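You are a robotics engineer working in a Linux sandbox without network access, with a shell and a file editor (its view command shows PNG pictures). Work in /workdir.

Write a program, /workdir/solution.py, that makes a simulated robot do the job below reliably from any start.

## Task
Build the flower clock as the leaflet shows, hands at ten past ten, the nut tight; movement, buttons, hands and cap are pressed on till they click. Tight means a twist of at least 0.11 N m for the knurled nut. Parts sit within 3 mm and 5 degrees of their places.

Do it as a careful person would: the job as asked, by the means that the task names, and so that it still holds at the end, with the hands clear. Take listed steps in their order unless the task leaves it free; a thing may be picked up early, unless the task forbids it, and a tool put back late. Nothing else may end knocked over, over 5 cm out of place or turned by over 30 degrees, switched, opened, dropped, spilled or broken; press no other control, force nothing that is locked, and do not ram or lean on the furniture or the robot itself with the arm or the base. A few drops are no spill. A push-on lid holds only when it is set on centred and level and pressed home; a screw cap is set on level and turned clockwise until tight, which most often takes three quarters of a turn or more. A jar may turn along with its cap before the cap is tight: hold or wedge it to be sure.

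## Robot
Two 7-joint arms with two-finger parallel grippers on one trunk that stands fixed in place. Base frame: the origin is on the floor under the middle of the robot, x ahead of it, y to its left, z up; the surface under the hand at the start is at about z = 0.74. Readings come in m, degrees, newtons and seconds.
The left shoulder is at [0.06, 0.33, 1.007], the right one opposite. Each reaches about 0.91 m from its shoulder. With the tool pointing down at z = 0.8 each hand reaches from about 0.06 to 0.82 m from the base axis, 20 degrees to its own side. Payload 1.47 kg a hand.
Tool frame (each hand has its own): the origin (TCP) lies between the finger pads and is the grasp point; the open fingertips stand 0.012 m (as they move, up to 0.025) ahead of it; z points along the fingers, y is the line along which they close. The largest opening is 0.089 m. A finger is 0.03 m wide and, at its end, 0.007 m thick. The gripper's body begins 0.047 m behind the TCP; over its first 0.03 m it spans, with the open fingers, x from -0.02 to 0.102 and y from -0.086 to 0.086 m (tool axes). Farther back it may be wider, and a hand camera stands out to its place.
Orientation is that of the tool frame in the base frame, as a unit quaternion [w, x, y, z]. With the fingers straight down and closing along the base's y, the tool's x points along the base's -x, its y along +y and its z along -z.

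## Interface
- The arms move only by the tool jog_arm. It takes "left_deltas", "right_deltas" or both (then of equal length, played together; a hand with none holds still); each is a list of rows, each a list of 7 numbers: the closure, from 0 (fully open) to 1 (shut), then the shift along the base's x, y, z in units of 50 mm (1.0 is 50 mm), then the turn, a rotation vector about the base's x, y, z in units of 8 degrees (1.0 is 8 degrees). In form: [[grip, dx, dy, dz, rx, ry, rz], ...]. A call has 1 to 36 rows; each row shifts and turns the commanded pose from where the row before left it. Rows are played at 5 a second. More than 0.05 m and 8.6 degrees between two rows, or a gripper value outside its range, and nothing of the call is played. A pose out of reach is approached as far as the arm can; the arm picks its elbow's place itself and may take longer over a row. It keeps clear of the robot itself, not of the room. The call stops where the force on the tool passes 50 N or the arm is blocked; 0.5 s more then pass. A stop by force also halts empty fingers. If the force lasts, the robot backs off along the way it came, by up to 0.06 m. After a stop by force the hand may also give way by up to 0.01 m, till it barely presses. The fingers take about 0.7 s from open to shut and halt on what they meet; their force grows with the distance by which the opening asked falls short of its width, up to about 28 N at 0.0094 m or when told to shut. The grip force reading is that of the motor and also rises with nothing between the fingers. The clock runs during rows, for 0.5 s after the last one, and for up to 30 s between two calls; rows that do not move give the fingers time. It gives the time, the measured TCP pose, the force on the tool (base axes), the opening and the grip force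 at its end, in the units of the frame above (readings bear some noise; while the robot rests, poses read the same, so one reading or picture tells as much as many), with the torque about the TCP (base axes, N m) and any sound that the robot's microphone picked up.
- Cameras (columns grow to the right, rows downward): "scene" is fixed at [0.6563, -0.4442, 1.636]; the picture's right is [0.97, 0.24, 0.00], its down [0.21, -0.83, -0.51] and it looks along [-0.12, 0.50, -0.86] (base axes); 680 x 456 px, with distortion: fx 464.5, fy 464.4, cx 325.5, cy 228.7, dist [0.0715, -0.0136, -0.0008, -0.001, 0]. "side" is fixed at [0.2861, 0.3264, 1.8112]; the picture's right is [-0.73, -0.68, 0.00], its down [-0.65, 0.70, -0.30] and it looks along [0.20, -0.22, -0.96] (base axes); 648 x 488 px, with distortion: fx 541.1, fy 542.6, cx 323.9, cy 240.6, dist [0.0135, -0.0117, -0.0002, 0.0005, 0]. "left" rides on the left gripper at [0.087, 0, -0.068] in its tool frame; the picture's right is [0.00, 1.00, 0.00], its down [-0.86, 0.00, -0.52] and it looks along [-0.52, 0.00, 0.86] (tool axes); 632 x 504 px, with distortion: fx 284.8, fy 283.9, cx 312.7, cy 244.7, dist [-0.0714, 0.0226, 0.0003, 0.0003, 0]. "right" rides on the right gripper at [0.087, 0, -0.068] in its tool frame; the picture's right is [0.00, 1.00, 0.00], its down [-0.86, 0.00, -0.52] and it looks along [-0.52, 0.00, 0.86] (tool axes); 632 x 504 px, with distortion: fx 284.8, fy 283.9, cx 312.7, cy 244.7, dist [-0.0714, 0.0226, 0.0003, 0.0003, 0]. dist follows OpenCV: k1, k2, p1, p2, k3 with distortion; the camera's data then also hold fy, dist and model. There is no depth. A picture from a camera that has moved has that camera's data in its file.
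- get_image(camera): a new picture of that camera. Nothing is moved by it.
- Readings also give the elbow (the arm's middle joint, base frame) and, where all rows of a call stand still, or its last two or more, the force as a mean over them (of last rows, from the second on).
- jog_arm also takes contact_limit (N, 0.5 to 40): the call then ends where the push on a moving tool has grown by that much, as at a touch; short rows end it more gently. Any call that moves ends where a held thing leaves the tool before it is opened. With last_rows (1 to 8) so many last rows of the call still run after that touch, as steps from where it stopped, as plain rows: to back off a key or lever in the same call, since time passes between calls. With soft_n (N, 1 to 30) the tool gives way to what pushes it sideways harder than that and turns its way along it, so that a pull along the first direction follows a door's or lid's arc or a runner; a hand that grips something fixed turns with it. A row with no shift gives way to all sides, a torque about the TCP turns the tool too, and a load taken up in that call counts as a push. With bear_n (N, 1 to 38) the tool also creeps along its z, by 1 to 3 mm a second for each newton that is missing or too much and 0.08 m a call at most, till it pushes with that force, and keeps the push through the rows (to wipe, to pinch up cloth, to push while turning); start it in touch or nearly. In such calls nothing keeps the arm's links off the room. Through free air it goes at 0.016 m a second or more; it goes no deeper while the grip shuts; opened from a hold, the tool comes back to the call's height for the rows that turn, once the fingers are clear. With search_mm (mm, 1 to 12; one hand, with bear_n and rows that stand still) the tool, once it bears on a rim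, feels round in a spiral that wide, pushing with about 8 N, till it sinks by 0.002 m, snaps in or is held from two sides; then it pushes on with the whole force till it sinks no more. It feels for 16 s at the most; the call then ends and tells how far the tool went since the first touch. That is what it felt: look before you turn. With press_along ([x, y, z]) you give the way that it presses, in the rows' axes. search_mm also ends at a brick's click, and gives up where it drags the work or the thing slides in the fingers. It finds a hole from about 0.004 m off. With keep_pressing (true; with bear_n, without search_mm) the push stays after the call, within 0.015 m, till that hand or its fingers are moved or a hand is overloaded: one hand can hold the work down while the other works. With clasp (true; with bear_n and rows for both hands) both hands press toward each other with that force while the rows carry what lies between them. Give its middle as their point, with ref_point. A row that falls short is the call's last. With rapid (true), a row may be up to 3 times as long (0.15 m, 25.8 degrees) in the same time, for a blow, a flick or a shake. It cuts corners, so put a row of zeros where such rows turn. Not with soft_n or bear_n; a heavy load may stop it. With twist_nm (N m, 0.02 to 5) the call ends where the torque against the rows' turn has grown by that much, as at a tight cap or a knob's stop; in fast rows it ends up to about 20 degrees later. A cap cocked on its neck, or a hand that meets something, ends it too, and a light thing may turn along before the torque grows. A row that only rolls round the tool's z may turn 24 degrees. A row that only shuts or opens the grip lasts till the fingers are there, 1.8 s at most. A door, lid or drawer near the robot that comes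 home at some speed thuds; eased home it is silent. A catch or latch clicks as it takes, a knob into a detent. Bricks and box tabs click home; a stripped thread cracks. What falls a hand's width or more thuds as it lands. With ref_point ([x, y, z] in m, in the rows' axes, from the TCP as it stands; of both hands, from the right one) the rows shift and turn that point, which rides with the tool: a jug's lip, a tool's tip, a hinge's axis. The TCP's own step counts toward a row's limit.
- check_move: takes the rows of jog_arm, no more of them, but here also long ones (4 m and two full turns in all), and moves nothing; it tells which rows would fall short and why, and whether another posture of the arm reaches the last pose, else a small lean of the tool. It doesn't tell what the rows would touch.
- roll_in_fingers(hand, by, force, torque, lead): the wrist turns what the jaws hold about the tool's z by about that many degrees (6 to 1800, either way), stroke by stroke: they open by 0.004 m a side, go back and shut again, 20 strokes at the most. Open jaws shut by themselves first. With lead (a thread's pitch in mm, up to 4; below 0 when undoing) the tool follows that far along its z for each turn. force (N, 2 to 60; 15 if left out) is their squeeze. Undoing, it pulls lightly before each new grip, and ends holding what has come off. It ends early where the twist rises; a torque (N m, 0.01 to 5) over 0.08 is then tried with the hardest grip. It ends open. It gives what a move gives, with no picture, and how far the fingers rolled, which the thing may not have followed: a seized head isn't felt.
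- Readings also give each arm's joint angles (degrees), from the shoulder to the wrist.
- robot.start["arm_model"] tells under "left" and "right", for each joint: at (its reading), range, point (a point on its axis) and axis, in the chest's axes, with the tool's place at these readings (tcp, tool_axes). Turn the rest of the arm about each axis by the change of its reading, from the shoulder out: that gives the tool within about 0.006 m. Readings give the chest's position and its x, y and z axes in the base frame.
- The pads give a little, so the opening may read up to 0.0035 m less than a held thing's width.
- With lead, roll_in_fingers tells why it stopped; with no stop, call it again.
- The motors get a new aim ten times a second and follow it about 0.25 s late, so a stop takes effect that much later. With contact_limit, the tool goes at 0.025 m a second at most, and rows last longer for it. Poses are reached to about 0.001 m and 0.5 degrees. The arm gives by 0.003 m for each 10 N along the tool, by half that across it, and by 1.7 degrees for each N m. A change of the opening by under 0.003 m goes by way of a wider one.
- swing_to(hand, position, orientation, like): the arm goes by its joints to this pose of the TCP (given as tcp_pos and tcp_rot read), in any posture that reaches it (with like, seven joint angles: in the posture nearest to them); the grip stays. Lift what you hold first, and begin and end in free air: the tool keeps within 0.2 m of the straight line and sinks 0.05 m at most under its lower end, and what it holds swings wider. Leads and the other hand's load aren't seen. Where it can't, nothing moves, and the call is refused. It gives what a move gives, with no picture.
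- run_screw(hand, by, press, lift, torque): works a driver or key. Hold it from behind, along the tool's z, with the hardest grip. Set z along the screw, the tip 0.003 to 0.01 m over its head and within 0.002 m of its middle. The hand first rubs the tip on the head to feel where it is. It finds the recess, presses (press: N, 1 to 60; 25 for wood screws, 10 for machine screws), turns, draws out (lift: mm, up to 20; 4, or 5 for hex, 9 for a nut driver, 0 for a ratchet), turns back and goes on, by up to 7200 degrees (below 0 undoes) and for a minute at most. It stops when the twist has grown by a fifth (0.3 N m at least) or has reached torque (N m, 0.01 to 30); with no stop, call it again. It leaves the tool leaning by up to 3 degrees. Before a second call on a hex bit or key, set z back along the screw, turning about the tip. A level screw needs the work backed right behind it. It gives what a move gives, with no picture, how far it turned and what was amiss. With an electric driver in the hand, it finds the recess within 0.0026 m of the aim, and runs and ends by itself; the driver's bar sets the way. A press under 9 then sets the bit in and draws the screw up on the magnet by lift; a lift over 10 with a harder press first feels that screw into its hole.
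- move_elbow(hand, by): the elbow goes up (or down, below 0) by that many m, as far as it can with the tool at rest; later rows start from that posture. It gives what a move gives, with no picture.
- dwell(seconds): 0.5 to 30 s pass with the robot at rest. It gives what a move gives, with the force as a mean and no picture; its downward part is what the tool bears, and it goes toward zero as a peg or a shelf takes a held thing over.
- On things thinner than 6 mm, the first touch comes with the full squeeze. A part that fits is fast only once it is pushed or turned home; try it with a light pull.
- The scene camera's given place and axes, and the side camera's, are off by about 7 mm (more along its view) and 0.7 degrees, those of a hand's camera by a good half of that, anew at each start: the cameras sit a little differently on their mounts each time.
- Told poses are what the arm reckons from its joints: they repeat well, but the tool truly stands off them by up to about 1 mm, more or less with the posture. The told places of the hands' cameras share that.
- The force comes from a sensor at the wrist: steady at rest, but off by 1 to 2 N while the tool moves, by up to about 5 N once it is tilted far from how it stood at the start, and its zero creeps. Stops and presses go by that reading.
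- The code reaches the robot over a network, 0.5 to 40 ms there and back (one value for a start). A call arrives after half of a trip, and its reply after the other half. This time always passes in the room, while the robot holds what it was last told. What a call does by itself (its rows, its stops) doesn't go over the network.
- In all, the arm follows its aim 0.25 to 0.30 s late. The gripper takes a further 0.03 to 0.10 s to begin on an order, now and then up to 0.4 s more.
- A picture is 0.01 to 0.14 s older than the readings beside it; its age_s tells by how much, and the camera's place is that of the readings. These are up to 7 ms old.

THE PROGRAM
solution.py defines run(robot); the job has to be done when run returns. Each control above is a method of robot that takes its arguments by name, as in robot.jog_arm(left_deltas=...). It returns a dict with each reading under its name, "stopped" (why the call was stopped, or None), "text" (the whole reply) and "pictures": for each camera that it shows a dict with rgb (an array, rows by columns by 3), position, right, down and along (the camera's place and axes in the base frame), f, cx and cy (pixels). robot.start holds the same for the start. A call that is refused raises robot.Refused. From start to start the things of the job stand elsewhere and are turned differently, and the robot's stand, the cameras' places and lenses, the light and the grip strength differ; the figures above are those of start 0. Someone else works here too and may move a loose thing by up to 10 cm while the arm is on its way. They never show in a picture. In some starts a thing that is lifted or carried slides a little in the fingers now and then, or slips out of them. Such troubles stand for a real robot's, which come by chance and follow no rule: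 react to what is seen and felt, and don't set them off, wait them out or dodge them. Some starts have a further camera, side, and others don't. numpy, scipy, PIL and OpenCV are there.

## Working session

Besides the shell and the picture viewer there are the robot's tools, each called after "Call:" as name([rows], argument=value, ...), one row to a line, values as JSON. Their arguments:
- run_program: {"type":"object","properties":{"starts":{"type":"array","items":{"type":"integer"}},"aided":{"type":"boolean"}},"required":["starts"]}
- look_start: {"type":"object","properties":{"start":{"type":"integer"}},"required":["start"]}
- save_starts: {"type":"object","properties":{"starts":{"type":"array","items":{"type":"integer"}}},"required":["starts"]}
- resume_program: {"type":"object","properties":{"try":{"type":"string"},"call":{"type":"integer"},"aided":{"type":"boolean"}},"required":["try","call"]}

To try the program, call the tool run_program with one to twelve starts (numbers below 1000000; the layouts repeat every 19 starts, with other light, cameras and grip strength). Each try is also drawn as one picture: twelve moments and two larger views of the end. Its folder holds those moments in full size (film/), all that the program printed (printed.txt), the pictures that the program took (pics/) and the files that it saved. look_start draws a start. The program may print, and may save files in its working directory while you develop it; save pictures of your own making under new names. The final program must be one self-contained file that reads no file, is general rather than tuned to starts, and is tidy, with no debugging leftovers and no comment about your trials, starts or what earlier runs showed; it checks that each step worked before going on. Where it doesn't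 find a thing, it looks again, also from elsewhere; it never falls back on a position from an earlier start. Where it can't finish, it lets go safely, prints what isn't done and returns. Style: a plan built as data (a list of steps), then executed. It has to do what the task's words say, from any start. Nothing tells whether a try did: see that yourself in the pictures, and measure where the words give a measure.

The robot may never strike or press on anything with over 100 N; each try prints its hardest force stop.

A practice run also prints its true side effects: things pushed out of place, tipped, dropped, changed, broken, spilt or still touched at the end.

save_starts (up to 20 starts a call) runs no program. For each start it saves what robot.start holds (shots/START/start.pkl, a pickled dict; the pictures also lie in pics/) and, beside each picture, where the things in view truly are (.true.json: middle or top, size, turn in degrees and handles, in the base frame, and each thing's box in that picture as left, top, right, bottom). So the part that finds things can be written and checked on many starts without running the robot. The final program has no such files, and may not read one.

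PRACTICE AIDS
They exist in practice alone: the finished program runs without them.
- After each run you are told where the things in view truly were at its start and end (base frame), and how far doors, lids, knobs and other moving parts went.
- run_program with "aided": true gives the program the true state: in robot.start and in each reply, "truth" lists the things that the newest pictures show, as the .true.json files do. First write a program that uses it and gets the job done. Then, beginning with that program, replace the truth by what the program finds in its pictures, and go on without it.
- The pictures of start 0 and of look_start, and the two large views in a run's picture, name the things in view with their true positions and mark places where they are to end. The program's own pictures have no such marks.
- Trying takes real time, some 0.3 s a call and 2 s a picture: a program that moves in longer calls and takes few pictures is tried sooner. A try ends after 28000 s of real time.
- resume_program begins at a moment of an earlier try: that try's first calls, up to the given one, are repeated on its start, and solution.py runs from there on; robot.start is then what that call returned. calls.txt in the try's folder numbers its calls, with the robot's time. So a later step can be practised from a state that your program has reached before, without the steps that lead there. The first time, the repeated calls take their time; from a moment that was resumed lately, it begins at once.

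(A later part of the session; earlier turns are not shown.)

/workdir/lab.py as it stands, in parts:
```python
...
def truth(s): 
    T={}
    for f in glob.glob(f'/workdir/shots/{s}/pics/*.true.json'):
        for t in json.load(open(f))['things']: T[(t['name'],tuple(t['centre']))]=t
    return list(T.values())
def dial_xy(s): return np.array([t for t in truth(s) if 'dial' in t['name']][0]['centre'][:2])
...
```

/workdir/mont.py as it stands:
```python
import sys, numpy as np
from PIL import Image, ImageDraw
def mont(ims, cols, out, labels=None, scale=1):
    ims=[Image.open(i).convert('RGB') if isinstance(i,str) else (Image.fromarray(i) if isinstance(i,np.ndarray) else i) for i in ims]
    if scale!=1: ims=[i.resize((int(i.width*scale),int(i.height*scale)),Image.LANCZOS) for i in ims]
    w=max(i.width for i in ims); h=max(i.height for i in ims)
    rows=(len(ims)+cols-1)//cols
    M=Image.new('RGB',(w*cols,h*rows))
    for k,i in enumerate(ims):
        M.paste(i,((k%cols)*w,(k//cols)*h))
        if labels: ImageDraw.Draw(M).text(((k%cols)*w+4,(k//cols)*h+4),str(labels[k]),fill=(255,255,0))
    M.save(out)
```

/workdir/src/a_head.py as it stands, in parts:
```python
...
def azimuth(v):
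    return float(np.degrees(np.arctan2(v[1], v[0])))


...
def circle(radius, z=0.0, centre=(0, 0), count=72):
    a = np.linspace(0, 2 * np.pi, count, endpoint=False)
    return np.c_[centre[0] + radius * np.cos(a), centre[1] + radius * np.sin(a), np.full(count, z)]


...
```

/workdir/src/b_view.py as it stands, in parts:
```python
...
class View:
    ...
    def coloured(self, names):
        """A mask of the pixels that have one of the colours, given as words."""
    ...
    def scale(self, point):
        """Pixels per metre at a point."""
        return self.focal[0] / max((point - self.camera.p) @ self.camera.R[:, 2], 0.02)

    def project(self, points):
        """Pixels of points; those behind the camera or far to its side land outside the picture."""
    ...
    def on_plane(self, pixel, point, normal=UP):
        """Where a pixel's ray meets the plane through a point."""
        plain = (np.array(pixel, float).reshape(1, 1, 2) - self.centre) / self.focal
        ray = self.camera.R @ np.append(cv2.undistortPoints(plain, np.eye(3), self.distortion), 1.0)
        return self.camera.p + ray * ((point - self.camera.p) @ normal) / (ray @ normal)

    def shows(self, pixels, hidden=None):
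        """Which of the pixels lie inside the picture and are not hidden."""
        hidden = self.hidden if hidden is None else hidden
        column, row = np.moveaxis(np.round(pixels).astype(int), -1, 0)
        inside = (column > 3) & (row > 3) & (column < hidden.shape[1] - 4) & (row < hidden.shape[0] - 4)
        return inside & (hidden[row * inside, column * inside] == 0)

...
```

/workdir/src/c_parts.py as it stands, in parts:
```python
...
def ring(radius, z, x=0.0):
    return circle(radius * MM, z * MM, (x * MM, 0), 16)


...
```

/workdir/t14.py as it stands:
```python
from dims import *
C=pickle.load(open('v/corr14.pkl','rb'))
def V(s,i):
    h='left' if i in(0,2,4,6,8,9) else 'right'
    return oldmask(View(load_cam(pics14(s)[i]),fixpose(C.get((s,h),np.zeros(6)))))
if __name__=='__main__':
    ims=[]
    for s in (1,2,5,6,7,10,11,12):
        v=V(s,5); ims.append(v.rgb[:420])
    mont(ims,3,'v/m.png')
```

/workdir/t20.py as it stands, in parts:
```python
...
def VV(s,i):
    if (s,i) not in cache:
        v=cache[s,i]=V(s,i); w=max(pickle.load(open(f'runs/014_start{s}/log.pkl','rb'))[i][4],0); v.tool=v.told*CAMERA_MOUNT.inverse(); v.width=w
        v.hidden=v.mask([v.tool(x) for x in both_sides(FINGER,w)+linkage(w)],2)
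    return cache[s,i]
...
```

```bash
cd /workdir && tail -n 28 runs/007_start0/printed.txt | cut -c1-200; echo; tail -n 24 runs/012_start0/printed.txt | cut -c1-200; tail -n 5 runs/010_start0/calls.txt | cut -c1-250
```

```text
b6           t34 [542.4, 120.1, 785.1] F [-0.7, -1.2, 5.1] T [-0.02, 0.02, 0.01] w 56.1 gf 27.8 q7 36.6 ['heard: snap']
open         t35 [542.3, 120.0, 784.9] F [-0.3, -0.1, -0.1] T [0.02, -0.05, -0.01] w 69.9 gf 0.1 q7 36.6 
shut         t47 [432.8, 265.8, 780.7] F [-0.1, 0.1, 0.1] T [-0.02, -0.01, 0.0] w 26.0 gf 4.8 q7 -123.1 
lift         t48 [433.0, 266.8, 850.4] F [-0.1, 0.0, -0.4] T [-0.01, -0.01, 0.0] w 26.0 gf 5.4 q7 -128.2 
STOPPED stopped in row 16 (left hand): the force on the tool changed by as much as was asked; the commanded pose now lies on the row's line, as far along as the tool got
touch        t56 [542.3, 121.9, 798.8] F [0.2, 0.0, 0.4] T [0.01, 0.0, 0.0] w 26.0 gf 4.8 q7 -119.1 ["stopped in row 16 (left hand): the force on the tool changed by as much as was asked; the commande
STOPPED stopped in row 12 (left hand): the force on the tool changed by as much as was asked; the commanded pose now lies on the row's line, as far along as the tool got
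dialtouch    t73 [483.3, 415.7, 793.7] F [-0.1, 0.3, 0.4] T [-0.04, 0.02, -0.01] w 84.0 gf 0.1 q7 16.8 ["stopped in row 12 (left hand): the force on the tool changed by as much as was asked; the comma
dialshut     t75 [483.3, 415.5, 796.3] F [-1.1, -0.2, 3.2] T [0.04, -0.03, -0.01] w 77.9 gf 28.3 q7 16.4 
up5          t76 [482.0, 415.4, 799.9] F [-0.2, 0.0, -1.1] T [0.0, 0.06, 0.0] w 77.9 gf 27.7 q7 16.2 
up55         t79 [483.6, 415.5, 852.3] F [-0.1, -0.2, -1.4] T [0.02, 0.07, 0.0] w 77.9 gf 28.0 q7 7.2 
over         t86 [481.2, 157.2, 841.4] F [-0.1, 0.0, -0.9] T [0.05, 0.07, -0.01] w 77.9 gf 27.2 q7 13.7 
STOPPED stopped in row 24 (left hand): the force on the tool changed by as much as was asked; the commanded pose now lies on the row's line, as far along as the tool got
down         t91 [482.1, 157.1, 798.4] F [0.0, 0.1, -0.4] T [-0.01, 0.04, 0.0] w 77.9 gf 28.0 q7 19.0 ["stopped in row 24 (left hand): the force on the tool changed by as much as was asked; the comman
real 99.98147988319397

shut         t331 [611.1, -155.0, 783.4] F [-0.5, -0.1, 0.5] T [0.03, -0.09, 0.0] w 14.1 gf 28.2 q7 89.6 
touch        t342 [542.4, 123.4, 823.2] F [-0.1, -0.2, 0.9] T [0.01, -0.06, 0.0] w 14.1 gf 28.2 q7 -1.2 ["stopped in row 14 (right hand): the force on the tool changed by as much as was asked; the com
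push         t343 [542.5, 123.6, 823.0] F [-0.8, -0.7, 3.2] T [-0.03, -0.04, 0.0] w 14.1 gf 27.3 q7 -1.2 
push         t345 [542.8, 123.7, 822.8] F [-2.1, -1.8, 5.8] T [-0.08, 0.0, 0.0] w 14.1 gf 27.3 q7 -1.2 
push         t346 [542.7, 123.8, 822.7] F [-2.0, -2.1, 8.4] T [-0.08, -0.02, 0.01] w 14.1 gf 28.1 q7 -1.2 
push         t347 [542.8, 124.2, 822.6] F [-3.0, -2.9, 11.0] T [-0.11, -0.01, 0.0] w 14.1 gf 27.8 q7 -1.1 
push         t349 [543.3, 123.8, 821.4] F [-2.8, -2.8, 11.4] T [-0.03, 0.03, 0.0] w 14.1 gf 28.2 q7 -1.2 
up           t351 [541.8, 122.9, 852.6] F [-0.3, -0.2, -0.1] T [0.04, -0.06, 0.0] w 30.0 gf 0.1 q7 -0.9 
76.8605089187622
shut         t360 [663.4, -154.9, 782.6] F [-0.1, 0.0, 0.3] T [-0.01, -0.03, 0.0] w 14.1 gf 28.0 q7 90.2 
touch        t369 [542.2, 123.5, 822.6] F [0.4, 0.8, -1.3] T [-0.02, -0.1, 0.0] w 14.1 gf 27.8 q7 106.0 ['heard: snap, snap', "stopped in row 13 (right hand): the force on the tool changed by as much 
push         t371 [542.2, 123.5, 822.6] F [-0.9, -0.5, 2.2] T [-0.03, -0.06, -0.01] w 14.1 gf 28.3 q7 106.0 
push         t372 [542.2, 123.5, 822.6] F [-2.3, -1.4, 5.3] T [-0.07, -0.06, -0.01] w 14.1 gf 28.0 q7 106.0 
push         t373 [542.3, 123.6, 822.5] F [-3.6, -2.6, 8.2] T [-0.08, -0.02, -0.01] w 14.1 gf 27.6 q7 106.0 
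push         t375 [542.4, 123.6, 822.5] F [-4.7, -2.4, 10.9] T [-0.1, 0.01, -0.02] w 14.1 gf 28.1 q7 105.9 
push         t376 [542.5, 123.7, 822.5] F [-6.0, -3.6, 13.6] T [-0.1, 0.06, -0.02] w 14.1 gf 27.7 q7 105.9 
up           t378 [542.7, 122.9, 852.5] F [-0.4, 0.0, -0.4] T [0.01, -0.08, 0.0] w 30.0 gf 0.0 q7 106.6 
128.86283588409424
141 224.5 s jog_arm
142 225.9 s jog_arm
143 227.2 s jog_arm
144 228.6 s jog_arm
145 228.6 s get_image
```

```bash
cd /workdir && cat > t29.py <<'E'
from t20 import *
for s,a,b in((4,(219,257),(519,253)),(10,(223,238),(520,265)),(8,(289,264),(572,280)),(6,(289,257),(562,291)),(5,(344,253),(605,280))):
    v=VV(s,5); A,B=[v.on_plane(p,UP*.740) for p in(a,b)]; c=dial_xy(s)-[0,.3]
    print(s,A,B,np.linalg.norm(A-B).round(3),'mid rel board',((A+B)[:2]/2-c).round(3),round(azimuth(B-A)-90,1))
E
python t29.py
```

```text
4 [ 0.7976 -0.2014  0.74  ] [0.7897 0.2266 0.74  ] 0.428 mid rel board [ 0.192 -0.057] 1.1
10 [ 0.7631 -0.1429  0.74  ] [0.8031 0.2836 0.74  ] 0.428 mid rel board [ 0.231 -0.05 ] -5.4
8 [ 0.8029 -0.054   0.74  ] [0.8312 0.3754 0.74  ] 0.43 mid rel board [0.215 0.141] -3.8
6 [ 0.793  -0.0954  0.74  ] [0.8575 0.3271 0.74  ] 0.427 mid rel board [0.223 0.046] -8.7
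5 [ 0.7853 -0.0188  0.74  ] [0.8386 0.4013 0.74  ] 0.423 mid rel board [0.21  0.071] -7.2
```

```bash
cd /workdir && grep -n "contact_limit\|twist_nm\|search_mm\|bear_n" runs/00[5-9]*/solution.py runs/01[0-4]_start[01]/solution.py | cut -c1-210; grep -n "check_move" -A3 runs/*/solution.py | head -12 | cut -c1-200; python - <<'E'
from lab import *
for s in range(19):
    c=dial_xy(s)-[.01,.3]; T=truth(s)
    m=[t for t in T if 'movem' in t['name']]
    print(s,c,'R %.3f L %.3f'%(np.linalg.norm(c-[.06,-.33]),np.linalg.norm(c-[.06,.33])),'dialL %.3f'%np.linalg.norm(dial_xy(s)-[.06,.33]),'mov',m and (m[0]['centre'][:2],m[0]['yaw']+90,round(np.linalg.norm(np.array(m[0]['centre'][:2])-[.06,-.33]),3)))
E
```

```text
runs/005_start0/solution.py:20:    d.go(h,[*C,z-0.005],R,step=0.001,contact_limit=3); d.br(h,'touch'); d.pic(h)
runs/005_start0/solution.py:22:        d.jog(h,d.still(h,5),bear_n=f); d.br(h,f'bear{f}')
runs/005_start0/solution.py:34:    d.go(h,[*C,z-0.005],R,step=0.002,contact_limit=2); d.br(h,'touch'); d.pic(h)
runs/006_start0/solution.py:7:    d.jog(h,d.still(h,10),bear_n=20); d.br(h,'b20'); print([k for k in d.last if 'left' not in k])
runs/006_start0/solution.py:8:    d.jog(h,d.still(h,10),bear_n=30); d.br(h,'b30')
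runs/006_start0/solution.py:9:    d.jog(h,d.still(h,10),bear_n=38); d.br(h,'b38')
runs/006_start0/solution.py:13:    d.jog(h,[[1,0,0,.02,0,0,0]]*10+d.still(h),contact_limit=4); d.br(h,'pull')
runs/007_start0/solution.py:14:        d.jog(h,d.still(h,8),bear_n=f); d.br(h,f'b{f}')
runs/007_start0/solution.py:25:    d.go(h,[*C,z-0.005],R,step=0.003,contact_limit=2); d.br(h,'touch'); d.pic(h)
runs/007_start0/solution.py:31:    d.go(h,[*G,z-0.004],R,step=0.001,contact_limit=2); d.br(h,'dialtouch')
runs/007_start0/solution.py:38:    d.go(h,[*G,z-0.004],R,step=0.002,contact_limit=3); d.br(h,'down'); d.pic(h)
runs/008_start0/solution.py:18:    d.go(h,[*C,z-0.005],R,step=0.003,contact_limit=2); d.br(h,'touch')
runs/008_start0/solution.py:24:    d.go(h,[*C,z-0.005],R,step=0.002,contact_limit=2); d.br(h,'touch'); d.pic(h)
runs/008_start0/solution.py:27:            d.jog(h,[[1,0,0,0,0,0,-12.5/8]]*8,bear_n=4,twist_nm=0.08); d.br(h,'turn')
runs/009_start0/solution.py:8:        d.jog(h,[[1,0,0,0,0,0,-12.5/8]]*8,bear_n=3,twist_nm=0.08); d.br(h,'turn')
runs/010_start0/solution.py:11:        d.jog(h,[[1,0,0,-.75*20/360/50,0,0,-20/8]]*14,twist_nm=0.06); d.br(h,'turn'); z-=.00058
runs/010_start0/solution.py:17:    d.jog(h,d.still(h,10),bear_n=8); d.br(h,'bear')
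runs/010_start0/solution.py:19:        d.jog(h,[[1,0,0,0,0,0,-4/8]]*2+d.still(h,2),bear_n=8); d.br(h,'tighten')
runs/011_start0/solution.py:19:        d.go(h,[*P,z-0.003],R,step=0.002,contact_limit=2); d.br(h,'touch')
runs/012_start0/solution.py:5:    d.go(h,[*P,z],R,step=0.002,contact_limit=2); d.br(h,'touch'); d.pic(h)
runs/013_start0/solution.py:11:    d.go(h,[*C,z-.01],R,step=0.002,contact_limit=2); d.br(h,'touch'); d.pic(h)
runs/013_start0/solution.py:16:        d.jog(h,d.still(h,6),bear_n=8,search_mm=3); d.br(h,'search'); print(d.extra())
runs/013_start0/solution.py:24:        d.jog(h,d.still(h,6),bear_n=6,search_mm=4); d.br(h,'search'); print(d.extra(),time.time()-t)
runs/014_start1/solution.py:32:    d.go(h,[*C,.795],Rz(-180)@DOWN,g=1.); d.go(h,[*C,.775],Rz(-180)@DOWN,step=.002,contact_limit=2); d.br(h,'touch'); pic(h)
runs/004_start0/solution.py:26:    print(robot.check_move(right_deltas=[[1,8,0,0,0,0,0]]))
0 [0.542 0.12 ] R 0.659 L 0.526 dialL 0.500 mov ([0.658, -0.259], -3.0, np.float64(0.602))
1 [0.592 0.02 ] R 0.637 L 0.616 dialL 0.542 mov ([0.524, -0.182], 28.0, np.float64(0.487))
2 [0.492 0.12 ] R 0.624 L 0.480 dialL 0.451 mov ([0.594, -0.039], 90.0, np.float64(0.608))
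3 [0.642 0.07 ] R 0.706 L 0.637 dialL 0.593 mov ([0.653, -0.076], 183.0, np.float64(0.645))
4 [0.592 0.07 ] R 0.666 L 0.592 dialL 0.543 mov ([0.664, -0.085], 196.0, np.float64(0.652))
5 [0.592 0.12 ] R 0.697 L 0.572 dialL 0.549 mov ([0.61, -0.275], 198.0, np.float64(0.553))
6 [0.592 0.07 ] R 0.666 L 0.592 dialL 0.543 mov ([0.817, -0.203], 169.0, np.float64(0.768))
7 [0.592 0.02 ] R 0.637 L 0.616 dialL 0.542 mov ([0.694, -0.139], 90.0, np.float64(0.662))
8 [0.592 0.02 ] R 0.637 L 0.616 dialL 0.542 mov ([0.663, -0.116], 203.0, np.float64(0.64))
9 [0.542 0.17 ] R 0.694 L 0.508 dialL 0.512 mov ([0.669, -0.035], -13.0, np.float64(0.677))
10 [0.542 0.12 ] R 0.659 L 0.526 dialL 0.500 mov ([0.619, -0.058], 254.0, np.float64(0.622))
11 [0.642 0.07 ] R 0.706 L 0.637 dialL 0.593 mov ([0.88, -0.27], 128.0, np.float64(0.822))
12 [0.542 0.02 ] R 0.596 L 0.573 dialL 0.492 mov ([0.664, -0.187], -86.0, np.float64(0.621))
13 [0.592 0.02 ] R 0.637 L 0.616 dialL 0.542 mov ([0.598, -0.153], 104.0, np.float64(0.566))
14 [0.492 0.02 ] R 0.556 L 0.532 dialL 0.442 mov ([0.591, -0.192], 107.0, np.float64(0.549))
15 [0.492 0.12 ] R 0.624 L 0.480 dialL 0.451 mov ([0.531, -0.088], 178.0, np.float64(0.53))
16 [ 0.642 -0.03 ] R 0.655 L 0.684 dialL 0.595 mov ([0.737, -0.228], 265.0, np.float64(0.685))
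17 [0.642 0.07 ] R 0.706 L 0.637 dialL 0.593 mov ([0.719, -0.133], 44.0, np.float64(0.688))
18 [0.592 0.02 ] R 0.637 L 0.616 dialL 0.542 mov ([0.56, -0.232], 69.0, np.float64(0.51))
```

```bash
cd /workdir && grep -h -i "short\|posture" runs/*/printed.txt | cut -c1-330 | sort | uniq -c | sort -rn | head -12
```

```text
      1 {'stopped': None, 'text': 'right hand would fall short: row 1 (row 1: the arm is stretched; short by 0.152 m and 0.0 degrees; no clear posture reaches the last pose from here)', 'right hand would fall short': 'row 1 (row 1: the arm is stretched; short by 0.152 m and 0.0 degrees; no clear posture reaches the last pose from here)'
```

```bash
cd /workdir && rm -f v/m.png && cat > t30.py <<'E'
from t20 import *
ims=[]
def crop(s,p,idx,r=.022):
    vs=[VV(s,i) for i in idx]; vs=[v for v in vs if v.shows(v.project(np.array([p])+circle(.016,count=8))).all()]
    for v in sorted(vs,key=lambda v:-v.scale(np.array(p)))[:1]:
        u=v.project(np.array(p)); k=int(r*v.scale(np.array(p))); x,y=u.astype(int)
        c=v.rgb[max(y-k,0):y+k,max(x-k,0):x+k]; ims.append(cv2.resize(c,(200,200),interpolation=cv2.INTER_CUBIC))
for s in (8,9,1,3,5,6,12):
    for t in truth(s):
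        if t.get('tilt',0)>5: print(s,t['name'],t['centre'],t['tilt']); crop(s,t['centre'],range(15) if s!=9 else (0,1,2,3))
H={}
for s in (1,2,3,4,5,6,7,8,10,11,12):
    row=[]
    for n,r,z in(('knurled',7,.004),('yellow',10.4,.005),('brass',7.5,.001),('pink',2,.005),('pink',3.5,.005),('pink',5,.005)):
        out=[]
        for t in truth(s):
            if n in t['name'] and t.get('tilt',0)<3:
                for i in range(15):
                    v=VV(s,i); px=v.project(np.array(t['centre'])+UP*z+ring(r,0))
                    if v.shows(px).all() and v.scale(np.array(t['centre']))>850:
                        c,rw=np.round(px).astype(int).T; out.append(np.r_[np.median(v.hsv[rw,c],0),v.coloured('slate')[rw,c].mean()])
        out=np.array(out); row.append(f'{n}{r} h{np.percentile(out[:,0],[10,90]).round().astype(int)} s{np.median(out[:,1]):.2f} v{np.median(out[:,2]):.2f}' if n!='pink' else f'p{r} {np.percentile(out[:,3],[10,50]).round(1)}')
    print(s,' | '.join(row))
for s in (2,6,10):
    for n in('pink','knurled'):
        t=[t for t in truth(s) if n in t['name']][0]; crop(s,t['centre'],range(15))
mont(ims,9,'v/m.png')
E
python t30.py
```

```text
8 yellow flower button [0.436, -0.295, 0.751] 36
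8 purple flower button [0.42, -0.362, 0.745] 180
9 purple flower button [0.469, -0.256, 0.752] 74
1 pink flower button [0.557, -0.407, 0.751] 39
1 purple flower button [0.437, -0.361, 0.751] 37
3 yellow flower button [0.486, -0.184, 0.752] 48
5 pink flower button [0.436, 0.101, 0.751] 42
6 purple flower button [0.436, -0.029, 0.751] 39
12 blue flower button [0.391, -0.401, 0.752] 41
1 knurled7 h[39 65] s0.66 v0.68 | yellow10.4 h[47 52] s0.41 v0.75 | brass7.5 h[39 46] s0.65 v0.70 | p2 [0.9 1. ] | p3.5 [0.6 0.8] | p5 [0.4 0.5]
2 knurled7 h[40 70] s0.63 v0.70 | yellow10.4 h[48 52] s0.45 v0.69 | brass7.5 h[39 51] s0.63 v0.76 | p2 [1. 1.] | p3.5 [0.7 0.9] | p5 [0.6 0.8]
3 knurled7 h[38 44] s0.66 v0.62 | yellow10.4 h[46 53] s0.47 v0.65 | brass7.5 h[39 47] s0.64 v0.65 | p2 [0.9 1. ] | p3.5 [0.7 0.9] | p5 [0.5 0.6]
4 knurled7 h[40 54] s0.61 v0.69 | yellow10.4 h[43 51] s0.46 v0.78 | brass7.5 h[39 49] s0.65 v0.72 | p2 [1. 1.] | p3.5 [0.8 1. ] | p5 [0.5 0.7]
5 knurled7 h[ 40 161] s0.65 v0.67 | yellow10.4 h[43 50] s0.44 v0.69 | brass7.5 h[40 42] s0.63 v0.74 | p2 [1. 1.] | p3.5 [0.7 0.9] | p5 [0.4 0.7]
6 knurled7 h[39 47] s0.58 v0.70 | yellow10.4 h[43 48] s0.43 v0.81 | brass7.5 h[39 44] s0.64 v0.75 | p2 [1. 1.] | p3.5 [0.9 1. ] | p5 [0.5 0.7]
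7 knurled7 h[39 50] s0.67 v0.68 | yellow10.4 h[46 52] s0.46 v0.80 | brass7.5 h[39 44] s0.64 v0.75 | p2 [1. 1.] | p3.5 [0.9 1. ] | p5 [0.5 0.7]
8 knurled7 h[40 59] s0.66 v0.68 | yellow10.4 h[46 56] s0.37 v0.75 | brass7.5 h[40 42] s0.63 v0.70 | p2 [1. 1.] | p3.5 [0.9 1. ] | p5 [0.6 0.7]
10 knurled7 h[39 43] s0.64 v0.98 | yellow10.4 h[44 47] s0.48 v0.84 | brass7.5 h[39 41] s0.64 v0.79 | p2 [0.9 1. ] | p3.5 [0.8 0.9] | p5 [0.4 0.7]
11 knurled7 h[39 88] s0.64 v0.72 | yellow10.4 h[47 54] s0.47 v0.73 | brass7.5 h[39 53] s0.67 v0.49 | p2 [0.8 1. ] | p3.5 [0.7 0.9] | p5 [0.5 0.7]
12 knurled7 h[41 42] s0.64 v0.77 | yellow10.4 h[46 52] s0.46 v0.85 | brass7.5 h[39 40] s0.66 v0.59 | p2 [1. 1.] | p3.5 [0.8 1. ] | p5 [0.5 0.6]
```

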